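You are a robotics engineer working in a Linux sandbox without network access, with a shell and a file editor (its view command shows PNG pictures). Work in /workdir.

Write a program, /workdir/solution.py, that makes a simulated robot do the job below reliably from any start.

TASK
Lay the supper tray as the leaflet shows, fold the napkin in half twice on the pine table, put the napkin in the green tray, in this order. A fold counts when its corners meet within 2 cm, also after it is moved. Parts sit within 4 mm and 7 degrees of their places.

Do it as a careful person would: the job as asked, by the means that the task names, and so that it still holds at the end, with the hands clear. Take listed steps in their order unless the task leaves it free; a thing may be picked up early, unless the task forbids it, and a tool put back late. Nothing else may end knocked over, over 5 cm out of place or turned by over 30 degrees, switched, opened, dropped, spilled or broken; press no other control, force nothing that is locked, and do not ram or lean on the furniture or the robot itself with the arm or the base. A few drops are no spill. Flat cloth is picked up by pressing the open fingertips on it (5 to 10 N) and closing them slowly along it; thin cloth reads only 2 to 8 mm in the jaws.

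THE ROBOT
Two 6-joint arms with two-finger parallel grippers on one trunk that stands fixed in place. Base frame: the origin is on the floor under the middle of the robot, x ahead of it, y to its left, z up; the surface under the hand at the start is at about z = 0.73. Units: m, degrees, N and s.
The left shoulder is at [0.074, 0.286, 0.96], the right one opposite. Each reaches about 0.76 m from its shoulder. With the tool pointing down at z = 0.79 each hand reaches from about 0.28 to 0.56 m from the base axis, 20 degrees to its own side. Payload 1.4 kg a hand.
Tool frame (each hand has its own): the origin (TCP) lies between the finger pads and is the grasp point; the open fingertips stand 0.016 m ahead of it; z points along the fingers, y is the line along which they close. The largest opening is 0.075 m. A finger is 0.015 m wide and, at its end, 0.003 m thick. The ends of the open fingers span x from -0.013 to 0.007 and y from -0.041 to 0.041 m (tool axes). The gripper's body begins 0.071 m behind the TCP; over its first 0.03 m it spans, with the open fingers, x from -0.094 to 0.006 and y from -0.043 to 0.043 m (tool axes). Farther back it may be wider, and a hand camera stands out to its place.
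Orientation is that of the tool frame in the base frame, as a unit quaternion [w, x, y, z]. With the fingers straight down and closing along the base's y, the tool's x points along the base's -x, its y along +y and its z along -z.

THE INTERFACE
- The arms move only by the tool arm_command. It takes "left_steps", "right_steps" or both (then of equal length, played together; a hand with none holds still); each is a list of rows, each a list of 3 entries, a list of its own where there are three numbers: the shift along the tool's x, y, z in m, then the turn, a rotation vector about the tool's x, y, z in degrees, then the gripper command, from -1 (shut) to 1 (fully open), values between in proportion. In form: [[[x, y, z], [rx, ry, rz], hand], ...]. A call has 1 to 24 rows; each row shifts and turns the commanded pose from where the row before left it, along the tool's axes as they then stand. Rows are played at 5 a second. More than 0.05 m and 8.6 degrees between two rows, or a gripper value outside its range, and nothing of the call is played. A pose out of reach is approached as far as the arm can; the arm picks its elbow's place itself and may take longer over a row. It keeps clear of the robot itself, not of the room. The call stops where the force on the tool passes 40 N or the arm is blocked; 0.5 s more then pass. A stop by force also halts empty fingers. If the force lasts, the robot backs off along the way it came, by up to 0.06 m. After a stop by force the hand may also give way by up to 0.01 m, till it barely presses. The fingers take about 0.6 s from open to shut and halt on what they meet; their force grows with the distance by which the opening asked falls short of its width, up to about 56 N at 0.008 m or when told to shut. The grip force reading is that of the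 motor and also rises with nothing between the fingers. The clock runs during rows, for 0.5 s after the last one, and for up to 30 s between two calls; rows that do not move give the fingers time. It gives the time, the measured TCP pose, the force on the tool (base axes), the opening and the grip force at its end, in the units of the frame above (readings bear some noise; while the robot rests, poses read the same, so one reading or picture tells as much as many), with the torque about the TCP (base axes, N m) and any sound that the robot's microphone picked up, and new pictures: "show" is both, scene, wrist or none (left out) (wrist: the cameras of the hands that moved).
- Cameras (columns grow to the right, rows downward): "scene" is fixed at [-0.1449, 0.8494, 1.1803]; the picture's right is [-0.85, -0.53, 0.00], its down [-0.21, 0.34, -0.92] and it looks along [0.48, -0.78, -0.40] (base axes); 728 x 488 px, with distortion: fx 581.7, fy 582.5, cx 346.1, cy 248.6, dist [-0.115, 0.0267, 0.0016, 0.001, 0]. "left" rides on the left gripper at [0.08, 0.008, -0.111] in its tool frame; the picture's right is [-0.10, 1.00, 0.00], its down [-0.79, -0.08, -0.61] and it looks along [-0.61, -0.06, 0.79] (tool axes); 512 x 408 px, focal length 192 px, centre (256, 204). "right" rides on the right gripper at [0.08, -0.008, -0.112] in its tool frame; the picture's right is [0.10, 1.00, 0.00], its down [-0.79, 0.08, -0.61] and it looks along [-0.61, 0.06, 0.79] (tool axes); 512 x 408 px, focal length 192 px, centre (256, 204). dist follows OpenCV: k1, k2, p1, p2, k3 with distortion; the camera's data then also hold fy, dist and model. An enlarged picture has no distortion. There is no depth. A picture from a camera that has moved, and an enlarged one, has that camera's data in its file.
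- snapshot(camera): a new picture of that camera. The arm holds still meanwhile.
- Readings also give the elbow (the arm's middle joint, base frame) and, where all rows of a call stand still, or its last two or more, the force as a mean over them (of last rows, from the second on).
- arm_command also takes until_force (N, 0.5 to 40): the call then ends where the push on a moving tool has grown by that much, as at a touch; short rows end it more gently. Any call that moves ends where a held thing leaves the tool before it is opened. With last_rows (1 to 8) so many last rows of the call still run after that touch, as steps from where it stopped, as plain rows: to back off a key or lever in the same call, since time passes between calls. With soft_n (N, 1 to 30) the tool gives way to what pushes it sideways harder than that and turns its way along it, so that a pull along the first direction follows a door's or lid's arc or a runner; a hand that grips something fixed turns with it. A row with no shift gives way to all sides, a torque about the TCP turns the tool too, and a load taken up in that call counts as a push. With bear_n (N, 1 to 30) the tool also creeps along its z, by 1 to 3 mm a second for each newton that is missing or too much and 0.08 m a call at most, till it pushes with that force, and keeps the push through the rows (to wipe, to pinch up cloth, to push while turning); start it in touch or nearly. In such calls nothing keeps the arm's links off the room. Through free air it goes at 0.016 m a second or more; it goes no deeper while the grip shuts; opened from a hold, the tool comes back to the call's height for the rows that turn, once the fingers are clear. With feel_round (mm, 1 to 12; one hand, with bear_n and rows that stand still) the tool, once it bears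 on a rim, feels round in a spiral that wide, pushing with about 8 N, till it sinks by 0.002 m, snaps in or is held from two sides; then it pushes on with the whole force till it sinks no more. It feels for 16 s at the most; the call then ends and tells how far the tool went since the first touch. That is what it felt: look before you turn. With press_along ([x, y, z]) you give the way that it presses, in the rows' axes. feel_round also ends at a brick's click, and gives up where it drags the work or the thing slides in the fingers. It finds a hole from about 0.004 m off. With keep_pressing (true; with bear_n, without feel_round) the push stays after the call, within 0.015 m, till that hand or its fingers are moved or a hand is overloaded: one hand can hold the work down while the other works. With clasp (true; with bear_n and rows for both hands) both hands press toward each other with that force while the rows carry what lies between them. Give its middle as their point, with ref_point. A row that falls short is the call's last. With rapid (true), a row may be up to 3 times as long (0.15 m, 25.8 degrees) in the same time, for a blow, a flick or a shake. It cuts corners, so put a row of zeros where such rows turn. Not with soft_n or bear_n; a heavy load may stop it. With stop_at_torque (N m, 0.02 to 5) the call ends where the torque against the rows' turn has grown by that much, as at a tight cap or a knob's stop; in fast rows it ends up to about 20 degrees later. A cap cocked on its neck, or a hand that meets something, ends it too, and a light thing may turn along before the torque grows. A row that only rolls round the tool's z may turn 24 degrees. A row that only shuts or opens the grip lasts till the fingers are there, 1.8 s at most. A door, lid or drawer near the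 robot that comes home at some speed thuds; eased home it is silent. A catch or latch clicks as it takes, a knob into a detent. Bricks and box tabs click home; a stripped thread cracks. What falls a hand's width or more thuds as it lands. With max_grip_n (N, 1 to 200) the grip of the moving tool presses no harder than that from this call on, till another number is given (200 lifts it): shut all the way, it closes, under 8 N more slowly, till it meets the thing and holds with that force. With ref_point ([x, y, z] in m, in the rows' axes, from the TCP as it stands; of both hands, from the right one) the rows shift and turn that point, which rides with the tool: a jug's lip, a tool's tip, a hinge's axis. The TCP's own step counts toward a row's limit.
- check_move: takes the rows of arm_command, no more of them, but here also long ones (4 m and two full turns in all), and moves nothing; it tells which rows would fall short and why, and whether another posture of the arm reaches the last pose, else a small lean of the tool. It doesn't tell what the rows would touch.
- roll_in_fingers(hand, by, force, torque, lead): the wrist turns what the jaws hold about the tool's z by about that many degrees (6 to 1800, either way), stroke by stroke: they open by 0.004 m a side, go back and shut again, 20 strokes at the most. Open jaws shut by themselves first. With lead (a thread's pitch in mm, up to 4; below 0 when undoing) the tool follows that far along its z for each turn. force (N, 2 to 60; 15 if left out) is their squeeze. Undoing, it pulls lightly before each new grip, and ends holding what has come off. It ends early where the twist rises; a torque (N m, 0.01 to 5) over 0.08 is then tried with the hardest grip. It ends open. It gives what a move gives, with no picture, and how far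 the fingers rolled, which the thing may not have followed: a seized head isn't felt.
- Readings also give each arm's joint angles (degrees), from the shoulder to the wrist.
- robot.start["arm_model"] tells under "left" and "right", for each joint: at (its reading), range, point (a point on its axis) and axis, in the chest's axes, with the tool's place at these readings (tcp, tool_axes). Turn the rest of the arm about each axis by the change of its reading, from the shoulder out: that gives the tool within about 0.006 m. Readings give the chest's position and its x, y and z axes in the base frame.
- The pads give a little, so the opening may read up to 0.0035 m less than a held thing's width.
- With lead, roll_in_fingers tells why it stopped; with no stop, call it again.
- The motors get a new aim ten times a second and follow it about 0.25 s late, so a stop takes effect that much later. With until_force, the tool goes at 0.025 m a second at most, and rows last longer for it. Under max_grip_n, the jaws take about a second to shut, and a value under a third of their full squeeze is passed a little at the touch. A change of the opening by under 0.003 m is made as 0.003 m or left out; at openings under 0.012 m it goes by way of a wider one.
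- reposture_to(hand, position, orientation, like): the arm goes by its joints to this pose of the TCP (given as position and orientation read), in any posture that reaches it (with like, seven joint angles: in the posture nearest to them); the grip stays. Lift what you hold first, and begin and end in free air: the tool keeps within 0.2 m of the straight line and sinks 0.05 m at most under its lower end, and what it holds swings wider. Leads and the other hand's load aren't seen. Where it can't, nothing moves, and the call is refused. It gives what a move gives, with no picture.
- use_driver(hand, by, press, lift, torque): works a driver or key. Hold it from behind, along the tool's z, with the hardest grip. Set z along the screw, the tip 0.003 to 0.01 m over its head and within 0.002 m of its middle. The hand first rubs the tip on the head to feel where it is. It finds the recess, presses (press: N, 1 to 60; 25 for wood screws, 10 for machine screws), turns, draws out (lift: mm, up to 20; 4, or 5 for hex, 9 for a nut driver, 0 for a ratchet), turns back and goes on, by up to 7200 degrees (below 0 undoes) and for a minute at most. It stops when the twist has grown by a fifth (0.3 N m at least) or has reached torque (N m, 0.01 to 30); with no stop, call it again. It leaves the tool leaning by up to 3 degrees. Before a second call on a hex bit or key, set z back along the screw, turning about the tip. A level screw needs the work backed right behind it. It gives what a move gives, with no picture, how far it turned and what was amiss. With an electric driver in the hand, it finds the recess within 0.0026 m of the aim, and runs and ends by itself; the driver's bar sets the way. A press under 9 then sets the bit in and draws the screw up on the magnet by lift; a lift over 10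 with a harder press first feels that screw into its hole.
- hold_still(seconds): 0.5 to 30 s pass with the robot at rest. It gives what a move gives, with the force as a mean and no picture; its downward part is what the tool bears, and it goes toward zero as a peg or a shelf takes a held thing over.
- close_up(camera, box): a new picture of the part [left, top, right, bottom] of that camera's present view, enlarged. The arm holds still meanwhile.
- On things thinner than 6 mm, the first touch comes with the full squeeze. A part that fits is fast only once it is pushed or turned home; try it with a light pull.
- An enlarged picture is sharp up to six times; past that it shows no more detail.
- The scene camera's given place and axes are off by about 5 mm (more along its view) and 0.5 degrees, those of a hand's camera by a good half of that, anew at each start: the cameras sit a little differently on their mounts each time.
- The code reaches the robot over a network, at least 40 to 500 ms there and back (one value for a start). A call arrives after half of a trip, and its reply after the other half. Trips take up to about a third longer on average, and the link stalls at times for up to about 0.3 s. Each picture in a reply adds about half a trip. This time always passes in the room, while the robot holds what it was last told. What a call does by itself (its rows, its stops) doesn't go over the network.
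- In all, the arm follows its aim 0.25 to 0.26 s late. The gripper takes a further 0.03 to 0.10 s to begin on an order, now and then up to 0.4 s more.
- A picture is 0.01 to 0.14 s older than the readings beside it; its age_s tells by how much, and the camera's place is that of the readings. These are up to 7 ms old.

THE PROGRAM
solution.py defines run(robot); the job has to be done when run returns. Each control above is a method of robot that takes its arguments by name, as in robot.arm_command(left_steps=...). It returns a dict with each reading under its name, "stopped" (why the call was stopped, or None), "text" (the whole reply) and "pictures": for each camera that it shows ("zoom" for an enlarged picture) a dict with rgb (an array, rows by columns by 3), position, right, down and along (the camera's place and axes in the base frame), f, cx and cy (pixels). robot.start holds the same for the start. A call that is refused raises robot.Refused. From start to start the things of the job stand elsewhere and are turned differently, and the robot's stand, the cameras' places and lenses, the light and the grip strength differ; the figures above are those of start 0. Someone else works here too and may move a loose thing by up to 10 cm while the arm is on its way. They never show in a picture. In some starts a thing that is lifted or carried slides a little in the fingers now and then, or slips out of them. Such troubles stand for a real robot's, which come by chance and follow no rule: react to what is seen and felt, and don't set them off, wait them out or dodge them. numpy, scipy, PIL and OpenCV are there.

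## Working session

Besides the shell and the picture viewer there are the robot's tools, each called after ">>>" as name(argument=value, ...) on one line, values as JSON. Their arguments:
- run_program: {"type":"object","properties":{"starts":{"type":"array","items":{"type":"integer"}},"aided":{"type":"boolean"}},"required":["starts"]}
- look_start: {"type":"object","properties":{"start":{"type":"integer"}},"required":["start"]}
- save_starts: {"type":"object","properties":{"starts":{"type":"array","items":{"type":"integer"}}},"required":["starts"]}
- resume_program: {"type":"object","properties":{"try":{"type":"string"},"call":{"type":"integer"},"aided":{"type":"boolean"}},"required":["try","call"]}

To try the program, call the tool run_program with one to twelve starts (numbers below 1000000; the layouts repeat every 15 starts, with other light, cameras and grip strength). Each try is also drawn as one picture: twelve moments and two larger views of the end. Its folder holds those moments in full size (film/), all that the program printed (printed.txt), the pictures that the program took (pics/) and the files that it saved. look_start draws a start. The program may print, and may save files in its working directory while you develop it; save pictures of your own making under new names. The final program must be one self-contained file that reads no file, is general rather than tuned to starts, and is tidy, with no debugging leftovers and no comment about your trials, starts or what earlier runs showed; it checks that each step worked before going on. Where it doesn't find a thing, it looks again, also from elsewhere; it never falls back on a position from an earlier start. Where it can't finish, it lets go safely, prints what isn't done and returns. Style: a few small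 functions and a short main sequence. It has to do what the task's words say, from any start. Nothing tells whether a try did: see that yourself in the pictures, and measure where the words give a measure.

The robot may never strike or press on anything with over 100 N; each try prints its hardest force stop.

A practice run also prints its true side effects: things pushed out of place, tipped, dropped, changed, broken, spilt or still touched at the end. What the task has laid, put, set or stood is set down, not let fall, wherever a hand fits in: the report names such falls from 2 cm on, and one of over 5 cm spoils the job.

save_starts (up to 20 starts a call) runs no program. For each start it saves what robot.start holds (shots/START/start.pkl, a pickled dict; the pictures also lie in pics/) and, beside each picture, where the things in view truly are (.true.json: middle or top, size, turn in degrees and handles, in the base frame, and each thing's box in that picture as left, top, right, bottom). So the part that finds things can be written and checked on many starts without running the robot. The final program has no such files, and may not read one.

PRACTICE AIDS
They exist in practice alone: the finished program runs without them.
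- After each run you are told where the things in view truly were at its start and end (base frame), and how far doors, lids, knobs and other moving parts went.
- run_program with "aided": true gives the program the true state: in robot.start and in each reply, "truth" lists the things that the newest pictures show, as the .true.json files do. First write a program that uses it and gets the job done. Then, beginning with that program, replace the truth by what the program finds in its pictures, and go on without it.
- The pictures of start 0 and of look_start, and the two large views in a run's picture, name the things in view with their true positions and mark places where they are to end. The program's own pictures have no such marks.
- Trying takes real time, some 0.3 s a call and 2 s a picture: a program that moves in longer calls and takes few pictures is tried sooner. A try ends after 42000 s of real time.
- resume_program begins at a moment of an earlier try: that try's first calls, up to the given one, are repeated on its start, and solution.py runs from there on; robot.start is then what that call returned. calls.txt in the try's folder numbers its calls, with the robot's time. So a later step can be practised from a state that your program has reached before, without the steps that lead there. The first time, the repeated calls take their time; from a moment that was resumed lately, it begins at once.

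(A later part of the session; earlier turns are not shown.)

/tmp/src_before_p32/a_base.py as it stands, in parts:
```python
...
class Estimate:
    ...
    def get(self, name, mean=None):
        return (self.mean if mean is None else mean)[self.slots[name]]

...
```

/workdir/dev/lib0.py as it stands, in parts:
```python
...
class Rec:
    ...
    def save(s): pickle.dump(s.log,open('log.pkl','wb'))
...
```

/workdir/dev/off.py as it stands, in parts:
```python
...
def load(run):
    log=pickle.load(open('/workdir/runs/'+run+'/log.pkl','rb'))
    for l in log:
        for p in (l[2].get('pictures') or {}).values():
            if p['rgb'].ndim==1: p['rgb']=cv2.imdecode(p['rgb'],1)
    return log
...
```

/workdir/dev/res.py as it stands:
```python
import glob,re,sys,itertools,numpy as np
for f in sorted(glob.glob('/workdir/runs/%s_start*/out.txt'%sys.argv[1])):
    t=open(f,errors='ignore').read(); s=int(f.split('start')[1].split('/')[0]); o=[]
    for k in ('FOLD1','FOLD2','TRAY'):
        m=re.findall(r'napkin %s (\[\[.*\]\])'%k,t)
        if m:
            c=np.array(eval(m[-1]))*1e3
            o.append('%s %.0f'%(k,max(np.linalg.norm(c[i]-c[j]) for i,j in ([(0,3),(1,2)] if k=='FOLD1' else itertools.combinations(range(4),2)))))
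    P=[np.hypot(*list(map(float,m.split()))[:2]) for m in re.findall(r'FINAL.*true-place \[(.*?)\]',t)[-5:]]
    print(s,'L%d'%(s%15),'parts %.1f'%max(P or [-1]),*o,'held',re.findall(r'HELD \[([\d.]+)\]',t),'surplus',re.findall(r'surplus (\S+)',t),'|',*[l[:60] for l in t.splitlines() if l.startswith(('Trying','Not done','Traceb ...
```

```bash
cd /workdir/dev; cat t158.py; python3 t158.py 2>&1 | tail -40; cat ../src/j_folding.py
```

```text
import glob,re,sys,itertools,numpy as np
R=[]
D=lambda q:max(np.linalg.norm(q[i]-q[j]) for i,j in itertools.combinations(range(4),2))
for f in sorted(glob.glob('/workdir/runs/*_start*/out.txt')):
    run=int(f.split('/')[-2][:3])
    if run not in (79,89,98,99,100,105,106,115,122): continue
    t=open(f,errors='ignore').read(); s=int(f.split('start')[1].split('/')[0])
    g=lambda k,t=t:[np.array(eval(x))*1e3 for x in re.findall(r'napkin %s (\[\[.*\]\])'%k,t)]
    if not g('TRAY'): continue
    a=g('pressed')[0]; b=g('FOLD2')[0]; c=g('creased')[0]; q=g('TRAY')[-1]
    if D(b)>26: continue
    y=(a[1]+a[2]-a[0]-a[3])[:2]; y/=np.linalg.norm(y); M=np.array([[y[1],-y[0]],y])
    o=lambda p,M:M@(p[1]+p[2]-p[0]-p[3])[:2]/2
    h=re.findall(r'HELD ([\d.]+)\n',t[t.index('napkin creased'):])
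    R.append((o(b,M)[1],o(c,M)[1],o(q,np.eye(2))[1],o(b,M)[0],o(q,np.eye(2))[0],D(b),D(c),D(q),len(h),float(h[-1]),run,s))
R=np.array(sorted(R))
print(len(R)); print('  oF2  ocr  oend  xF2  xend  dF2  dcr  dend  tries hold | n>19  n')
for part in np.array_split(R,8):
    print(*['%5.1f'%v for v in part.mean(0)[:10]],'|',(np.maximum(np.minimum(part[:,5],part[:,6]),part[:,7])>19).sum(),len(part),' sd oend %.1f'%part[:,2].std())
for run in (100,105,106,115,122): print(run,R[R[:,10]==run].mean(0)[:8].round(1))
85
  oF2  ocr  oend  xF2  xend  dF2  dcr  dend  tries hold | n>19  n
 -9.5  -5.0  -0.9  -3.2  -0.3  20.3  15.8  17.6   1.5   2.1 | 4 11  sd oend 4.9
 -7.6  -2.0   0.5  -5.1  -3.8  18.1  14.5  15.2   1.3   2.3 | 1 11  sd oend 3.4
 -6.2  -0.9   2.0  -4.3  -3.7  16.2  13.2  14.2   1.3   2.2 | 0 11  sd oend 1.6
 -4.5   0.3   2.7  -0.6  -0.5  16.2  13.9  15.1   1.1   2.2 | 2 11  sd oend 3.1
 -3.5   1.2   4.0  -0.6   0.0  14.1  13.9  15.4   1.2   2.2 | 1 11  sd oend 1.6
 -2.4   1.0   2.9   0.3  -0.1  13.2  12.4  13.0   1.4   2.2 | 0 10  sd oend 2.2
 -0.6   2.4   3.5   0.5  -0.5  12.1  13.6  14.1   1.2   2.2 | 1 10  sd oend 0.9
  2.3   5.0   6.6   2.4   2.2  13.3  15.6  16.8   1.5   2.2 | 1 10  sd oend 2.9
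100 [-3.3  0.1  2.2 -0.  -0.3 14.8 14.3 15.5]
105 [-3.7  0.2  2.4  1.4 -0.2 15.3 13.7 15. ]
106 [-4.3  1.   4.2 -0.6  1.3 14.6 13.7 13.9]
115 [-5.7 -1.9  1.   1.1  1.9 17.4 16.7 18.8]
122 [-2.8  1.2  3.8  0.7  0.7 13.9 13.1 15.4]
# ---------------------------------------------------------------- folding the napkin

GATHERING = 0.049    # the opening from which the jaws gather the first fold
INSET = 0.016        # how far from the napkin's sides they do so


def extent(values):
    if len(values) < 10:
        raise Failed("the napkin's edge is not in sight")
    return np.quantile(values, (0.002, 0.998))


def ends_of(view, frame, height=0.0):
    """Where the napkin begins and ends along this frame's y axis."""
    x, y = cloth_points(from_above(view, TABLE + height), frame).T
    TRACE("NOTE ends", np.round(extent(y[np.abs(x) < 0.02]) * 1e3))  # DEV
    return extent(y[np.abs(x) < 0.02])


def end_of_strip(view, frame, side):
    """How far the middle of the strip's left (1) or right (-1) end lies from this frame's origin."""
    x, y = cloth_points(from_above(view), frame).T
    edge = extent(y[np.abs(x) < 0.02])[int(side > 0)]
    near, far = extent(x[np.abs(y - edge + side * 0.025) < 0.01])
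    middle = (2 * (min(near, far - 0.148) + NAPKIN / 4) + far - NAPKIN / 4) / 3    # the far hem is seen at a slant
    TRACE("NOTE end", round(middle * 1e3), round(edge * 1e3))  # DEV
    return np.array([np.clip(middle, -0.02, 0.02), edge, 0])


def side_of(view, frame):
    """Of the napkin's side at this frame's origin: where it begins and ends along x, and where it lies along y."""
    masks = from_above(view)
    masks["cloth"] = ndimage.binary_dilation(masks["cloth"], iterations=7, mask=masks["pale"])    # seen flat, it pales
    x, y = cloth_points(masks, frame).T
    outward = y * view.arm.side
    near, far = extent(x[(outward < -0.02) & (outward > -0.06)])
    TRACE("side", view.arm.hand, round(near * 1e3), round(far * 1e3))  # DEV
    return near, far, view.arm.side * extent(outward[np.abs(x) < 0.03])[1]


def from_side(arm, frame, spot):
    """The tool's pose at this spot when it faces the napkin's side as squarely as the arm's reach allows."""
    for yaw in (90, 83, 76):
        with contextlib.suppress(Failed):
            choices = [frame[:3, :3] @ pointing(-arm.side * yaw, tilt) for tilt in range(5, 41, 5)]
            return tips_at(spot, reaching(arm, [spot, spot + HOVER * UP], choices, GATHERING))
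    raise Failed("the napkin is out of reach")


def aim_at_middle(arms, frame, biases):
    """The hands' poses on the middles of the napkin's two sides, and how much of each side's length is in rucks."""
    sides = {arm: frame @ pose((0, arm.side * NAPKIN / 2, 0)) for arm in arms}
    targets = {arm: from_side(arm, frame, apply(sides[arm], (0, -arm.side * INSET, CLOTH))) for arm in arms}
    rucks = {}
    for (arm, view), bias in zip(hover(targets, GATHERING).items(), biases):
        near, far, edge = side_of(view, sides[arm])
        if abs(edge) > 0.025 or abs(near + far) > 0.06:
            spread_napkin(arms, rucked=True)
            raise Failed("the napkin's side is not where it was seen")
        spot = apply(sides[arm], ((near + far) / 2 + bias, edge - arm.side * INSET, CLOTH))
        targets[arm] = from_side(arm, frame, spot)
        rucks[arm] = NAPKIN - (far - near)
    return targets, rucks


def pinch_ridge(frame, targets):
    """Pinch up a ridge across the napkin; how much farther ahead than it should each side then begins and ends."""
    press(targets, 9)
    for arm in targets:
        feel_height(arm, CLOTH)
    rub(targets, 0.018)
    TRACE("napkin", "gathered")  # DEV
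    ease_off(targets, 0.005, 0.011)
    reply = shut(list(targets), 0.009, show="wrist")
    TRACE("napkin", "pinched")  # DEV
    sides = [side_of(look(arm, reply), pose(tip(arm) + arm.side * INSET * frame[:3, 1], frame[:3, :3]))[:2]
             for arm in targets]
    return np.subtract(sides, (0.015 - NAPKIN / 2, NAPKIN / 2 - 0.021)).T


def take_by_middle(arms):
    """Spread the napkin and pinch up its middle line, one hand at each side; its frame and the hands' poses."""
    biases = np.zeros(2)
    for leeway in np.linspace(0, 0.005, 9):    # each try leaves a crease
        frame = spread_napkin(arms, rucked=leeway > 0)
        targets, rucks = aim_at_middle(arms, frame, biases)
        rucked = {arm: targets[arm] for arm in arms if not -0.018 < rucks[arm] < 0.01 + 4 * leeway}
        if not rucked:
            short, skews = pinch_ridge(frame, targets)
            # Where much of a side's near half seems to be missing, the green tray hides it.
            even = max([np.ptp([*skews, 0]), *short[short < 0.045]]) < 0.0095 + leeway
            if even and all(0.0004 < arm.opening < 0.004 for arm in arms):
                return frame, targets
            biases = np.clip(biases + 0.004 * np.sign(skews) * (np.abs(skews) > 0.008), -0.005, 0.005)
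        print("Trying the first fold again:", "the napkin is rucked" if rucked else "its middle line was missed")
        smooth(rucked or targets)
    raise Failed("the fingers do not get hold of the napkin's middle line")


def rub(targets, opening):
    """Slowly close or open the fingers while they press at these poses."""
    stroke({arm: [(target, width, arm.load) for width in np.linspace(arm.asked, opening, 7)[1:]]
            for arm, target in targets.items()})


def smooth(targets):
    """Draw a ridge flat by opening the fingers while they press on either side of it."""
    grip(list(targets), 0.032)
    press(targets, 9)
    rub(targets, WIDE)
    TRACE("napkin", "smoothed")  # DEV
    ease_off(targets, 0.01, 0.03, HOVER)


def place_for_strip(arm):
    """Where the napkin is to lie after its first fold: beyond the tray, its left end in easy reach of this arm."""
    def strain(middles, yaw):
        wrist = middles + (apply(flat_pose(0, 0, 0, yaw), (-0.085, 0.14, 0)) - arm.chain.points[0])[:2]
        too_far = np.maximum(np.linalg.norm(wrist, axis=1) - 0.455, 0)
        return (0.0004 * yaw) ** 2 + 0.015 * (middles[:, 1] - wish[1, 3]) ** 2 + 0.013 * too_far ** 2

    gaps = {"green tray": 0.05, "tray": 0.022, "stand": 0.025, "leaflet": 0.005}
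    wish = flat_pose(arm.estimate.get("tray")[0] + 0.22, -0.125)
    return free_place(arm.estimate, (0.1, NAPKIN / 2), gaps, wish, strain)[0]


def fold_across(arms):
    """The first fold: lift the napkin by its middle line and lay it down with both halves trailing."""
    estimate, place = arms[0].estimate, place_for_strip(arms[1])
    TRACE("NOTE strip", np.round(place[:2, 3] - [estimate.get("tray")[0], 0], 3), round(yaw_of(place[:3, 0])))  # DEV
    frame, targets = take_by_middle(arms)
    axes = {arm: frame[:3, :3].T @ targets[arm][:3, :3] for arm in arms}
    half = np.linalg.norm(tip(arms[0]) - tip(arms[1])) / 2 + 0.001
    hem = apply(place, np.linspace((0.1, -half, 0.005), (0.1, half, 0.005), 9))
    run = np.clip(min(box_gaps(estimate, hem + 0.05 * UP, ["leaflet"]).min() - 0.045,
                      0.66 - np.linalg.norm((hem[0] - arms[1].chain.points[0])[:2])), 0, 0.04)
    TRACE("NOTE strip", "run", round(run * 1e3))  # DEV

    def station(arm, base, x, height, lean):
        point = apply(base, (x, arm.side * half, height))
        leans = sorted(range(0, 61, 5), key=lambda other: abs(other - lean))
        return tips_at(point, reaching(arm, [point], [base[:3, :3] @ leaned(axes[arm], AHEAD, a) for a in leans], 0))

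    move({arm: [shifted(arm.tool(), 0.04 * UP), station(arm, frame, 0, 0.175, 10),
                station(arm, place, 0.1 + run, 0.17, 40)] for arm in arms}, step=0.02)
    check_held(arms)
    # On this arc the cloth stays taut, so its hems trail and can't buckle under.
    way = [(0.095 + run, 0.15, 40), (0.0, 0.128, 40), (-0.052, 0.085, 35), (-0.078, 0.035, 25), (-0.09, 0.012, 25)]
    move({arm: [station(arm, place, *stop) for stop in way] for arm in arms}, step=0.02)
    check_held(arms)
    move({arm: [shifted(arm.tool(), (-0.002, 0, 0.004))] for arm in arms}, opening=0.016)
    move({arm: [shifted(arm.tool(), by) for by in ((-0.006, 0, 0.025), (0, 0, 0.075))] for arm in arms}, step=0.015)
    expect_napkin(arms, place[:3, 3])


def layer_left(arm, end):
    """Whether cloth still lies flat beyond the outer finger, which then has taken the top layer alone."""
    beyond = np.abs((GRID - tip(arm)[:2]) @ end[:2, :2] - (0.015, 0.021)) < (0.01, 0.007)
    return from_above(glance(arm))["cloth"][beyond.all(axis=2)].mean() > 0.5


def scoop_end(arm, end):
    """Gather both layers at this frame's origin: one finger holds them down, the other sweeps in from the table.

    It tells the hand's axes, and the frame of the strip's end as it was last seen.
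    """
    wide, narrow, force, depth = 0.052, 0.022, 6, 0.044
    axes = reaching(arm, [apply(end, (0, -0.02, height)) for height in (0, HOVER)],
                    [end[:3, :3] @ pointing(0, tilt) for tilt in range(20, 36, 2)], wide)

    def sweep(opening):
        rolled = leaned(axes, -end[:3, 1], np.degrees(step / opening))
        return finger_at(apply(end, (0, -depth, 2 * CLOTH)), rolled, -end[:3, 1], opening)

    # A thin hold means that the cloth slid away under the inner finger, so that finger is then set lower.
    for step, thinnest, straight_hem in ((0.002, 0.00205, 1), (0.001, 0.0018, 0), (0.0014, 0.0014, 0)):
        end = end @ pose(end_of_strip(hover({arm: sweep(wide)}, wide)[arm], end, 1) * (straight_hem, 1, 1))
        press({arm: sweep(wide)}, force)
        feel_height(arm, CLOTH)
        TRACE("tips", arm)  # DEV
        stroke({arm: [(sweep(opening), opening, force) for opening in np.linspace(wide, narrow, 8)[1:]]})
        ease_off({arm: advanced(arm.tool(), 0.3 * difference(arm.tool(), sweep(narrow)))}, 0.004, 0.008)
        TRACE("tips", arm)  # DEV
        shut([arm], 0.007, -0.011 * end[:3, 1] - 0.004 * UP)
        for _ in range(3):
            if arm.opening > 0.004:    # the hem stands across the jaws; it turns when they move off it
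                grip([arm], 0.018, 2)
                steer({arm: shifted(arm.tool(), 0.006 * end[:3, 0])})
                shut([arm], 0.007, -0.005 * end[:3, 1] - 0.002 * UP)
                thinnest = min(thinnest, 0.0018)
                TRACE("NOTE unjam", round(arm.opening * 1e3, 1))  # DEV
        TRACE("tips", arm)  # DEV
        TRACE("picture0", arm)  # DEV
        TRACE("napkin", "scooped")  # DEV
        if thinnest < arm.opening < 0.004 and not layer_left(arm, end):
            return axes, end
        grip([arm], narrow, 2)
        move({arm: [shifted(arm.tool(), HOVER * UP)]}, step=0.012)
    raise Failed("the fingers do not hold the two layers neatly")


def find_folded(arms, shares, within):
    """The frame of the napkin, which should be folded to these shares of its depth and width."""
    corners, model = find_napkin(arms)[0], SQUARE * (*shares, 0) * NAPKIN / 2
    frame = frame_of(corners, model)
    if np.linalg.norm(corners - apply(frame, model), axis=1).max() > within:
        raise Failed("the napkin's corners do not meet")
    return frame


def crease(arm, edge, spots, yaw, opening):
    """Press the fold at this frame's origin flat, with the fingertips at these spots."""
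    def target(x, y):
        point = apply(edge, (x, y, 3 * CLOTH))
        choices = [edge[:3, :3] @ pointing(yaw, tilt) for tilt in (10, 15, 20, 25, 30, 35, 5)]
        return {arm: tips_at(point, reaching(arm, [point, point + HOVER * UP], choices, opening))}

    edge = edge @ pose(ends_of(hover(target(0, -0.02), opening)[arm], edge, 0.008)[1] * LEFT)
    for spot in spots:
        move({arm: [shifted(target(*spot)[arm], 0.04 * UP)]})
        press(target(*spot), 8)
        ease_off(target(*spot), 0.01, 0.025, 0.04)


def stripe_gaps(view, end):
    """Where along this frame's x axis the stripe next to the napkin's open end is covered or bent."""
    x, y = ((GRID[from_above(view, TABLE + 4 * CLOTH)["white"]] - end[:2, 3]) @ end[:2, :2]).T
    bins, lines = np.linspace(-0.06, 0.06, 16), []
    for skew in np.arange(-0.25, 0.26, 0.05):
        cells = np.histogram2d(x, y - skew * x, (bins, np.linspace(0.018, 0.066, 13)))[0]
        lines += list((cells[:, 1:] + cells[:, :-1]).T > 0)
    return bins[1:][~max(lines, key=np.sum)] - 0.004


def skim(arm, way, opening):
    """Go down from the first of these poses to the second, and on through the others close above the cloth."""
    move({arm: way[:1]}, opening=opening)
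    move({arm: way[1:2]}, step=0.012)
    steer({arm: way[1]})
    move({arm: way[2:]}, step=0.008)


def lay_wings(arm, end):
    """Where a corner of the top layer stays turned back, hook a finger under it and tip it over; the end's frame."""
    arc = np.array([(0.03, 0.105, 0.06), (0.03, 0.105, 0.011), (0.04, 0.062, 0.01), (0.045, 0.055, 0.022),
                    (0.047, 0.04, 0.029), (0.05, 0.02, 0.022), (0.05, 0.005, 0.012), (0.05, -0.02, 0.011),
                    (0.05, -0.02, 0.06)])
    choices = [leaned(pointing(0, tilt), -LEFT, lean) for lean in (20, 10, 0) for tilt in (20, 15, 25, 30, 10, 35, 5)]
    side = 0
    for _ in range(4):
        above = apply(end, (0, 0.04, 0.04))
        axes = reaching(arm, [above + HOVER * UP], [end[:3, :3] @ pointing(0, tilt) for tilt in (20, 25, 30)], 0.016)
        view = look(arm, move({arm: [tips_at(above + HOVER * UP, axes)]}, opening=0.016, show="wrist"))
        end = end @ pose(ends_of(view, end)[0] * LEFT)
        gaps = stripe_gaps(view, end)
        TRACE("NOTE gaps", np.round(gaps * 1e3))  # DEV
        TRACE("napkin", "wings")  # DEV
        if not len(gaps):
            break
        side = -side if side and np.ptp(gaps) > 0.06 else np.copysign(1, gaps.mean())
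        points = apply(end, arc * (side, 1, 1))
        axes = reaching(arm, points, [end[:3, :3] @ choice for choice in choices], 0)
        skim(arm, [tips_at(point, axes) for point in points], 0.0)
    return end


def press_corner(arm, end):
    """Stroke the outermost corner out and press it down, as it may have been bent."""
    points = apply(end, [(0.035, 0.055, 0.05), (0.035, 0.055, 0.011), (0.063, 0.022, 0.01)])
    axes = reaching(arm, points, [end[:3, :3] @ pointing(0, tilt) for tilt in (20, 15, 25, 30, 10, 35, 5)], 0.028)
    skim(arm, [tips_at(point, axes) for point in points], 0.028)
    target = tips_at(points[-1] - 0.007 * UP, axes)
    stroke({arm: [(target, arm.asked, force) for force in (0, 3, 6, 8, 8)]})
    ease_off({arm: target}, 0.01, 0.025, HOVER)


def fold_along(arms):
    """The second fold: roll the strip's left end over to its right end, low above the cloth, and stroke it out."""
    left, right = arms
    strip = find_folded(arms, (0.48, 1), 0.02)
    TRACE("napkin", "FOLD1")  # DEV
    move({left: [lookout(0.3, 0.2, 1.02, -10, 15)]})
    # Left round, the first fold is a stiff tube that would wind up instead of bending over.
    first_fold = strip @ flat_pose(-0.24 * NAPKIN, 0.08, 0, 90)
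    crease(right, first_fold, [(x, -0.012) for x in (-0.05, -0.03, 0.03, 0.05)], -90, 0.04)
    TRACE("napkin", "pressed")  # DEV
    axes, taken = scoop_end(right, strip @ pose(NAPKIN / 2 * LEFT))
    beyond, end = (tip(right) - taken[:3, 3]) @ strip[:3, 0], strip @ pose(-NAPKIN / 2 * LEFT)
    last = reaching(right, [apply(end, (0, y, 0.01)) for y in (-0.02, 0.04)],
                    [end[:3, :3] @ pointing(0, tilt) for tilt in (20, 25, 30, 15)], 0.016)

    def station(y, height):
        point, share = apply(end, (beyond + 0.001, y, height)), np.interp(y, (0.12, 0.25), (1, 0))
        return tips_at(point, reaching(right, [point], [turn(share * turn_of(last @ axes.T)) @ axes], 0))

    way = [(0.279, 0.034), (0.244, 0.052), (0.14, 0.052), (0.08, 0.045)]
    for stops in (way, way[-1:], way[-1:]):
        reply = move({right: [station(*stop) for stop in stops]}, step=0.012, show="wrist")
        check_held([right])
        slid = end_of_strip(look(right, reply), end, -1)
        end = end @ pose(slid)
        if slid[1] > -0.012:
            break
    # The farther the other end has slid toward the hand, the more cloth hangs beyond the jaws.
    surplus = np.clip(NAPKIN - 0.011 - (taken - end)[:3, 3] @ strip[:3, 1], 0, 0.015)
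    TRACE("NOTE surplus", round(surplus * 1e3, 1))  # DEV
    move({right: [station(0.047 + surplus, 0.045), station(0.035 + surplus, 0.018)]}, step=0.012)
    TRACE("napkin", "down")  # DEV
    move({right: [station(0.033 + surplus, 0.013)]}, step=0.006, opening=0.016)
    move({right: [station(-0.0225, 0.011), station(-0.0225, 0.06)]}, step=0.012)
    end = lay_wings(right, end)
    press_corner(right, end)
    expect_napkin(arms, apply(end, (0, NAPKIN / 4, 0)))
    TRACE("scene", apply(end, (0, 0.08, 0)), 0.14)  # DEV


def take_by_fold(arm, edge):
    """Slide one finger under the fold at this frame's origin and shut the other on it; the hand's tilt."""
    wide, lift, outward = 0.04, 0.027, edge[:3, 1]
    axes = reaching(arm, [apply(edge, (0, y, z)) for y, z in ((-0.03, 0.02), (0, 0.02), (0, 0.02 + HOVER))],
                    [edge[:3, :3] @ leaned(pointing(0, tilt), -LEFT, lean)
                     for lean in (58, 52, 45) for tilt in np.arange(5, 41, 2.5)], wide)

    def below(y, height=0.002, opening=wide, flatter=0):
        return finger_at(apply(edge, (0, y, height)), leaned(axes, -outward, flatter), outward, opening)

    more = next((more for more in (8, 4) if ease_of(arm, below(-0.008, lift, 0, more), 0) > 0.7), 0)
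    TRACE("NOTE more", more)  # DEV
    # A thin hold has only the outer layer. A fold that has no overhang gets one when its foot is pushed in.
    for depth, thinnest in ((0.019, 0.00185), (0.029, 0.0016), (0.036, 0.001)):
        fold = ends_of(hover({arm: below(0.012)}, wide)[arm], edge, 0.008)[1]
        if abs(fold) > 0.03:
            raise Failed("the fold is not where it was seen")
        press({arm: below(fold + 0.01)}, 2.5)
        felt = (arm.tool() - below(0))[2, 3]
        stroke({arm: [(below(fold + y, felt + 0.002), wide, 0.3) for y in np.linspace(0.01, -depth - 0.003, 6)]})
        TRACE("drift", "under", {arm: below(fold - depth, felt + 0.002)})  # DEV
        TRACE("tips", arm)  # DEV
        # The better the jaws are in line with the cloth, the less they roll its outer layer round the fold.
        rows = [(0.008, wide, more / 2)] + [(lift - 0.3 * width, width, more) for width in np.linspace(wide, 0, 7)]
        stroke({arm: [(below(fold - depth, felt + height, width, flatter), width, 0)
                      for height, width, flatter in rows]})
        TRACE("tips", arm)  # DEV
        TRACE("HELD", round(arm.opening * 1e3, 1))  # DEV
        TRACE("napkin", "held")  # DEV
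        if arm.opening > thinnest:
            return np.degrees(np.arcsin(edge[:3, 0] @ axes[:, 2]))
        grip([arm], wide, 2)
        move({arm: [below(fold + 0.015, felt + lift)]}, step=0.015)
    raise Failed("the fingers do not get hold of the fold")


def draw_into_tray(arm, tilt):
    """Draw the napkin over the green tray's rim, its open end trailing, and lay it down inside."""
    green = arm.estimate.where("green tray")

    def station(y, height, lean):
        for ahead, back, raised in itertools.product((0, 0.01, 0.025), range(0, 41, 8), (0, 12, 24)):
            axes = green[:3, :3] @ leaned(pointing(0, tilt - back), -LEFT, lean - raised)
            target = tips_at(apply(green, (ahead, y, height)), axes)
            if ease_of(arm, target, 0.016) > 0.6 and allowed(arm, [shifted(target, -0.005 * AHEAD)], arm.asked):
                TRACE("station", ahead, back, raised)  # DEV
                return target
        raise Failed("the green tray is out of reach")

    move({arm: [shifted(arm.tool(), (0, 0.02, 0.03))]}, step=0.012)
    for stop in [(-0.17, 0.075, 42), (-0.07, 0.065, 42), (0, 0.055, 42), (0.066, 0.04, 30), (0.07, 0.025, 25)]:
        move({arm: [station(*stop)]}, step=0.016)
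        check_held([arm])
    TRACE("scene", tip(arm) - (0, 0.06, 0.02), 0.17)  # DEV
    TRACE("napkin", "carried")  # DEV
    grip([arm], 0.016, 2)
    for stop in [(0.1, 0.07, 25), (0.08, 0.13, 12)]:
        move({arm: [station(*stop)]}, step=0.02)


def put_away(arms):
    """Crease the napkin's last fold, take it there and put it in the green tray."""
    left, right = arms
    edge = find_folded(arms, (0.48, 0.51), 0.027) @ pose(NAPKIN / 4 * LEFT)
    TRACE("napkin", "FOLD2")  # DEV
    crease(right, edge, [(x, -0.02) for x in (0.04, -0.04, 0)], 0, 0.014)    # so that it can't roll when it is gripped
    TRACE("napkin", "creased")  # DEV
    if np.linalg.norm((edge[:3, 3] - left.chain.points[0])[:2]) > 0.655:    # too far for the left hand
        spot = apply(edge, (0, -0.025, 2 * CLOTH))
        pull({right: [(spot, spot + 0.06 * edge[:3, 1])]})
        edge = edge @ pose(0.06 * LEFT)
        TRACE("napkin", "drawn")  # DEV
    move({right: [shifted(right.tool(), (-0.035, 0, 0.065)), lookout(0.33, -0.33, 0.95, 20, 5)]})
    TRACE("scene", edge[:3, 3], 0.12)  # DEV
    draw_into_tray(left, take_by_fold(left, edge))
    inside = np.abs(cloth_points(overview(arms), left.estimate.where("green tray"))).max(axis=1) < GREEN_HALF + 0.01
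    TRACE("NOTE inside", round(inside.mean(), 3), len(inside))  # DEV
    TRACE("scene", left.estimate.get("green tray")[:3], 0.14)  # DEV
    TRACE("napkin", "TRAY")  # DEV
    if inside.mean() < 0.95:
        raise Failed("the napkin is not inside the green tray")
```

```bash
cd /workdir/dev; python3 res.py 125; python3 t138.py 125; cat t151.py; grep -n "plan\|Trying\|way " ../runs/125_start686/printed.txt | head -30
```

```text
677 L2 parts 2.2 FOLD1 31 FOLD2 29 TRAY 24 held ['1.9', '1.9'] surplus ['0.0'] |
680 L5 parts 2.2 FOLD1 9 FOLD2 10 TRAY 17 held ['2.7'] surplus ['0.0'] |
686 L11 parts 1.1 FOLD1 9 FOLD2 15 TRAY 15 held ['3.2'] surplus ['0.0'] | Trying the tea cup again: the tea cup is no longer there
125_677 L2  F2 29 end 24 c0 (  1 -17) c1 ( -3  -6) c2 (-21   1) slide  9 sur 0.0 1.9@6.6 1.9@7.5
125_680 L5  F2 10 end 17 c0 ( -1  -7) c1 (  6  -5) c2 (  5   0) slide 10 sur 0.0 2.7@7.8
125_686 L11 F2 15 end 15 c0 (  6  -8) c1 ( 12  -9) c2 (  8   3) slide  7 sur 0.0 3.2@7.1
2 [ 2.4 -7.5  9.1 -7.1  6.6  1.5] [3.5 0.6 2.8 2.  1.5 1.4]
import pickle,sys,glob,numpy as np
for f in sorted(glob.glob('../runs/*/log.pkl')):
    run=int(f.split('/')[2].split('_')[0])
    if run<int(sys.argv[1]): continue
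    try: L=pickle.load(open(f,'rb'))
    except Exception as e: continue
    for i,(n,a,r,_) in enumerate(L):
        if isinstance(r,dict) and 'leant' in r.get('text',''):
            line=[l for l in r['text'].split('\n') if 'leant' in l]
            h='left' if 'left' in line[0] else 'right'
            print(f.split('/')[2],i,line,r[h+'_position'],r[h+'_joint angles'],r[h+'_elbow'])
```

```bash
cd /workdir/dev; ls ../runs/124_start686/film; python3 - <<'E'
from PIL import Image
fs=['096_right','104_right','107_zoom','115_right','116_zoom','129_right']
ims=[Image.open(f'../runs/124_start686/pics/{f}.png').convert('RGB').resize((512,408)) for f in fs]
m=Image.new('RGB',(1536,816))
for i,im in enumerate(ims): m.paste(im,(i%3*512,i//3*408))
m.save('m1.jpg',quality=90)
import json
for f in fs: print(f,json.load(open(f'../runs/124_start686/pics/{f}.json')).get('position'))
E
grep -n "napkin \|side \|NOTE\|Trying" ../runs/125_start677/out.txt | cut -c1-220 | sed -n 1,70p
```

```text
00_0s.png
01_29s.png
02_47s.png
03_72s.png
04_97s.png
05_126s.png
06_150s.png
07_190s.png
08_237s.png
09_298s.png
10_351s.png
11_421s.png
096_right [0.3766, -0.3055, 1.0172]
104_right [0.5218, -0.1659, 0.9405]
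107_zoom [0.5216, -0.165, 0.9171]
115_right [0.3158, -0.2955, 0.9346]
116_zoom [0.3159, -0.2955, 0.9346]
129_right [0.2269, -0.3074, 1.0377]
231:  napkin seen [[0.628, -0.159, 0.731], [0.611, 0.164, 0.732], [0.297, 0.149, 0.75], [0.314, -0.163, 0.755]] 0.764 0.98
232:   NOTE spread [ 23. -28.   3.] gain 110 slack 13 [0, 2] 
237:   NOTE above [ 0. -2.  3.] [2. 2. 6.]
249:  napkin seen [[0.658, -0.174, 0.731], [0.626, 0.147, 0.731], [0.313, 0.12, 0.753], [0.336, -0.191, 0.731]] 0.753 1.0
250:   NOTE spread [ 4. -4.  1.] gain 10 slack 4 [0, 2] 
255:   NOTE above [ 1. -0.  3.] [-2. -1. -1.]
267:  napkin seen [[0.662, -0.173, 0.731], [0.628, 0.145, 0.731], [0.313, 0.12, 0.746], [0.341, -0.196, 0.731]] 0.749 1.0
268:   NOTE spread [ 1. -1.  1.] gain 2 slack 3 [0, 2] 
425:   NOTE squeeze 11.0 0.8
459:   NOTE strip [ 0.2   -0.134] 7
466:  napkin seen [[0.662, -0.173, 0.731], [0.628, 0.145, 0.731], [0.313, 0.12, 0.746], [0.341, -0.196, 0.731]] 0.749 1.0
467:   NOTE spread [ 0. -1.  1.] gain 2 slack 3 [0, 2] 
472:   NOTE above [-1.  1.  1.] [ 2. -1.  5.]
484:  napkin seen [[0.664, -0.172, 0.731], [0.628, 0.145, 0.731], [0.312, 0.119, 0.743], [0.343, -0.197, 0.731]] 0.749 1.0
485:   NOTE spread [-1. -1.  0.] gain 1 slack 3 [0, 2] 
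491:   side left -167 157
493:   side right -163 162
496:   NOTE above [1. 1. 2.] [ 1. -3.  2.]
500:  napkin gathered [[0.647, -0.175, 0.731], [0.614, 0.147, 0.732], [0.328, 0.12, 0.745], [0.357, -0.197, 0.731]] 0.751 0.93
507:  napkin pinched [[0.64, -0.175, 0.731], [0.607, 0.146, 0.731], [0.323, 0.12, 0.744], [0.358, -0.197, 0.731]] 0.756 0.91
509:   side left -148 143
511:   side right -146 141
512:   NOTE strip run 13
537:  napkin seen [[0.607, -0.291, 0.731], [0.568, 0.029, 0.731], [0.54, 0.042, 0.731], [0.605, -0.275, 0.731]] 0.748 0.52
538:  napkin FOLD1 [[0.607, -0.291, 0.731], [0.568, 0.029, 0.731], [0.54, 0.042, 0.731], [0.605, -0.275, 0.731]] 0.748 0.52
543:   NOTE ends [-135.    6.]
548:   NOTE above [3. 1. 6.]
558:   NOTE above [-1. -2.  1.]
568:   NOTE above [ 2. -3.  2.]
578:   NOTE above [ 4. -0.  3.]
584:  napkin pressed [[0.607, -0.289, 0.731], [0.561, 0.03, 0.731], [0.537, 0.043, 0.731], [0.605, -0.273, 0.731]] 0.745 0.53
587:   NOTE end -7 7
589:   NOTE above [ 5. -1.  4.]
603:  napkin scooped [[0.606, -0.28, 0.731], [0.548, 0.032, 0.745], [0.517, 0.027, 0.751], [0.603, -0.264, 0.731]] 0.751 0.5
608:   NOTE end -4 -6
610:   NOTE above [0. 1. 5.]
624:  napkin scooped [[0.606, -0.281, 0.731], [0.542, 0.03, 0.731], [0.514, 0.026, 0.734], [0.603, -0.264, 0.731]] 0.756 0.49
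633:   NOTE end 1 9
634:   NOTE surplus 0.0
638:  napkin down [[0.607, -0.281, 0.731], [0.562, -0.204, 0.75], [0.515, -0.205, 0.747], [0.603, -0.264, 0.731]] 0.785 0.28
646:   NOTE ends [  1. 173.]
647:   NOTE gaps []
648:  napkin wings [[0.607, -0.281, 0.731], [0.601, -0.27, 0.741], [0.582, -0.267, 0.734], [0.603, -0.264, 0.731]] 0.757 0.28
665:  napkin seen [[0.607, -0.281, 0.731], [0.601, -0.27, 0.741], [0.582, -0.267, 0.734], [0.603, -0.264, 0.731]] 0.757 0.28
666:  napkin FOLD2 [[0.607, -0.281, 0.731], [0.601, -0.27, 0.741], [0.582, -0.267, 0.734], [0.603, -0.264, 0.731]] 0.757 0.28
669:   NOTE ends [-156.    3.]
674:   NOTE above [1. 0. 3.]
684:   NOTE above [1. 0. 2.]
694:   NOTE above [0. 0. 3.]
700:  napkin creased [[0.607, -0.281, 0.731], [0.601, -0.27, 0.741], [0.585, -0.264, 0.734], [0.603, -0.264, 0.731]] 0.756 0.28
704:   NOTE more 8
706:   NOTE ends [-169.   16.]
708:   NOTE above [ 1. -2.  4.]
717:  napkin held [[0.606, -0.285, 0.731], [0.601, -0.274, 0.741], [0.584, -0.269, 0.734], [0.603, -0.268, 0.731]] 0.755 0.27
721:   NOTE ends [-152.    7.]
723:   NOTE above [ 1. -1.  2.]
732:  napkin held [[0.606, -0.285, 0.731], [0.601, -0.274, 0.741], [0.584, -0.269, 0.734], [0.603, -0.268, 0.731]] 0.761 0.27
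745:  napkin carried [[0.449, 0.161, 0.736], [0.445, 0.17, 0.746], [0.432, 0.177, 0.739], [0.447, 0.178, 0.736]] 0.781 0.24
756:   NOTE inside 0.997 7004
758:  napkin TRAY [[0.449, 0.161, 0.736], [0.445, 0.17, 0.746], [0.432, 0.177, 0.739], [0.447, 0.178, 0.736]] 0.753 0.27
```

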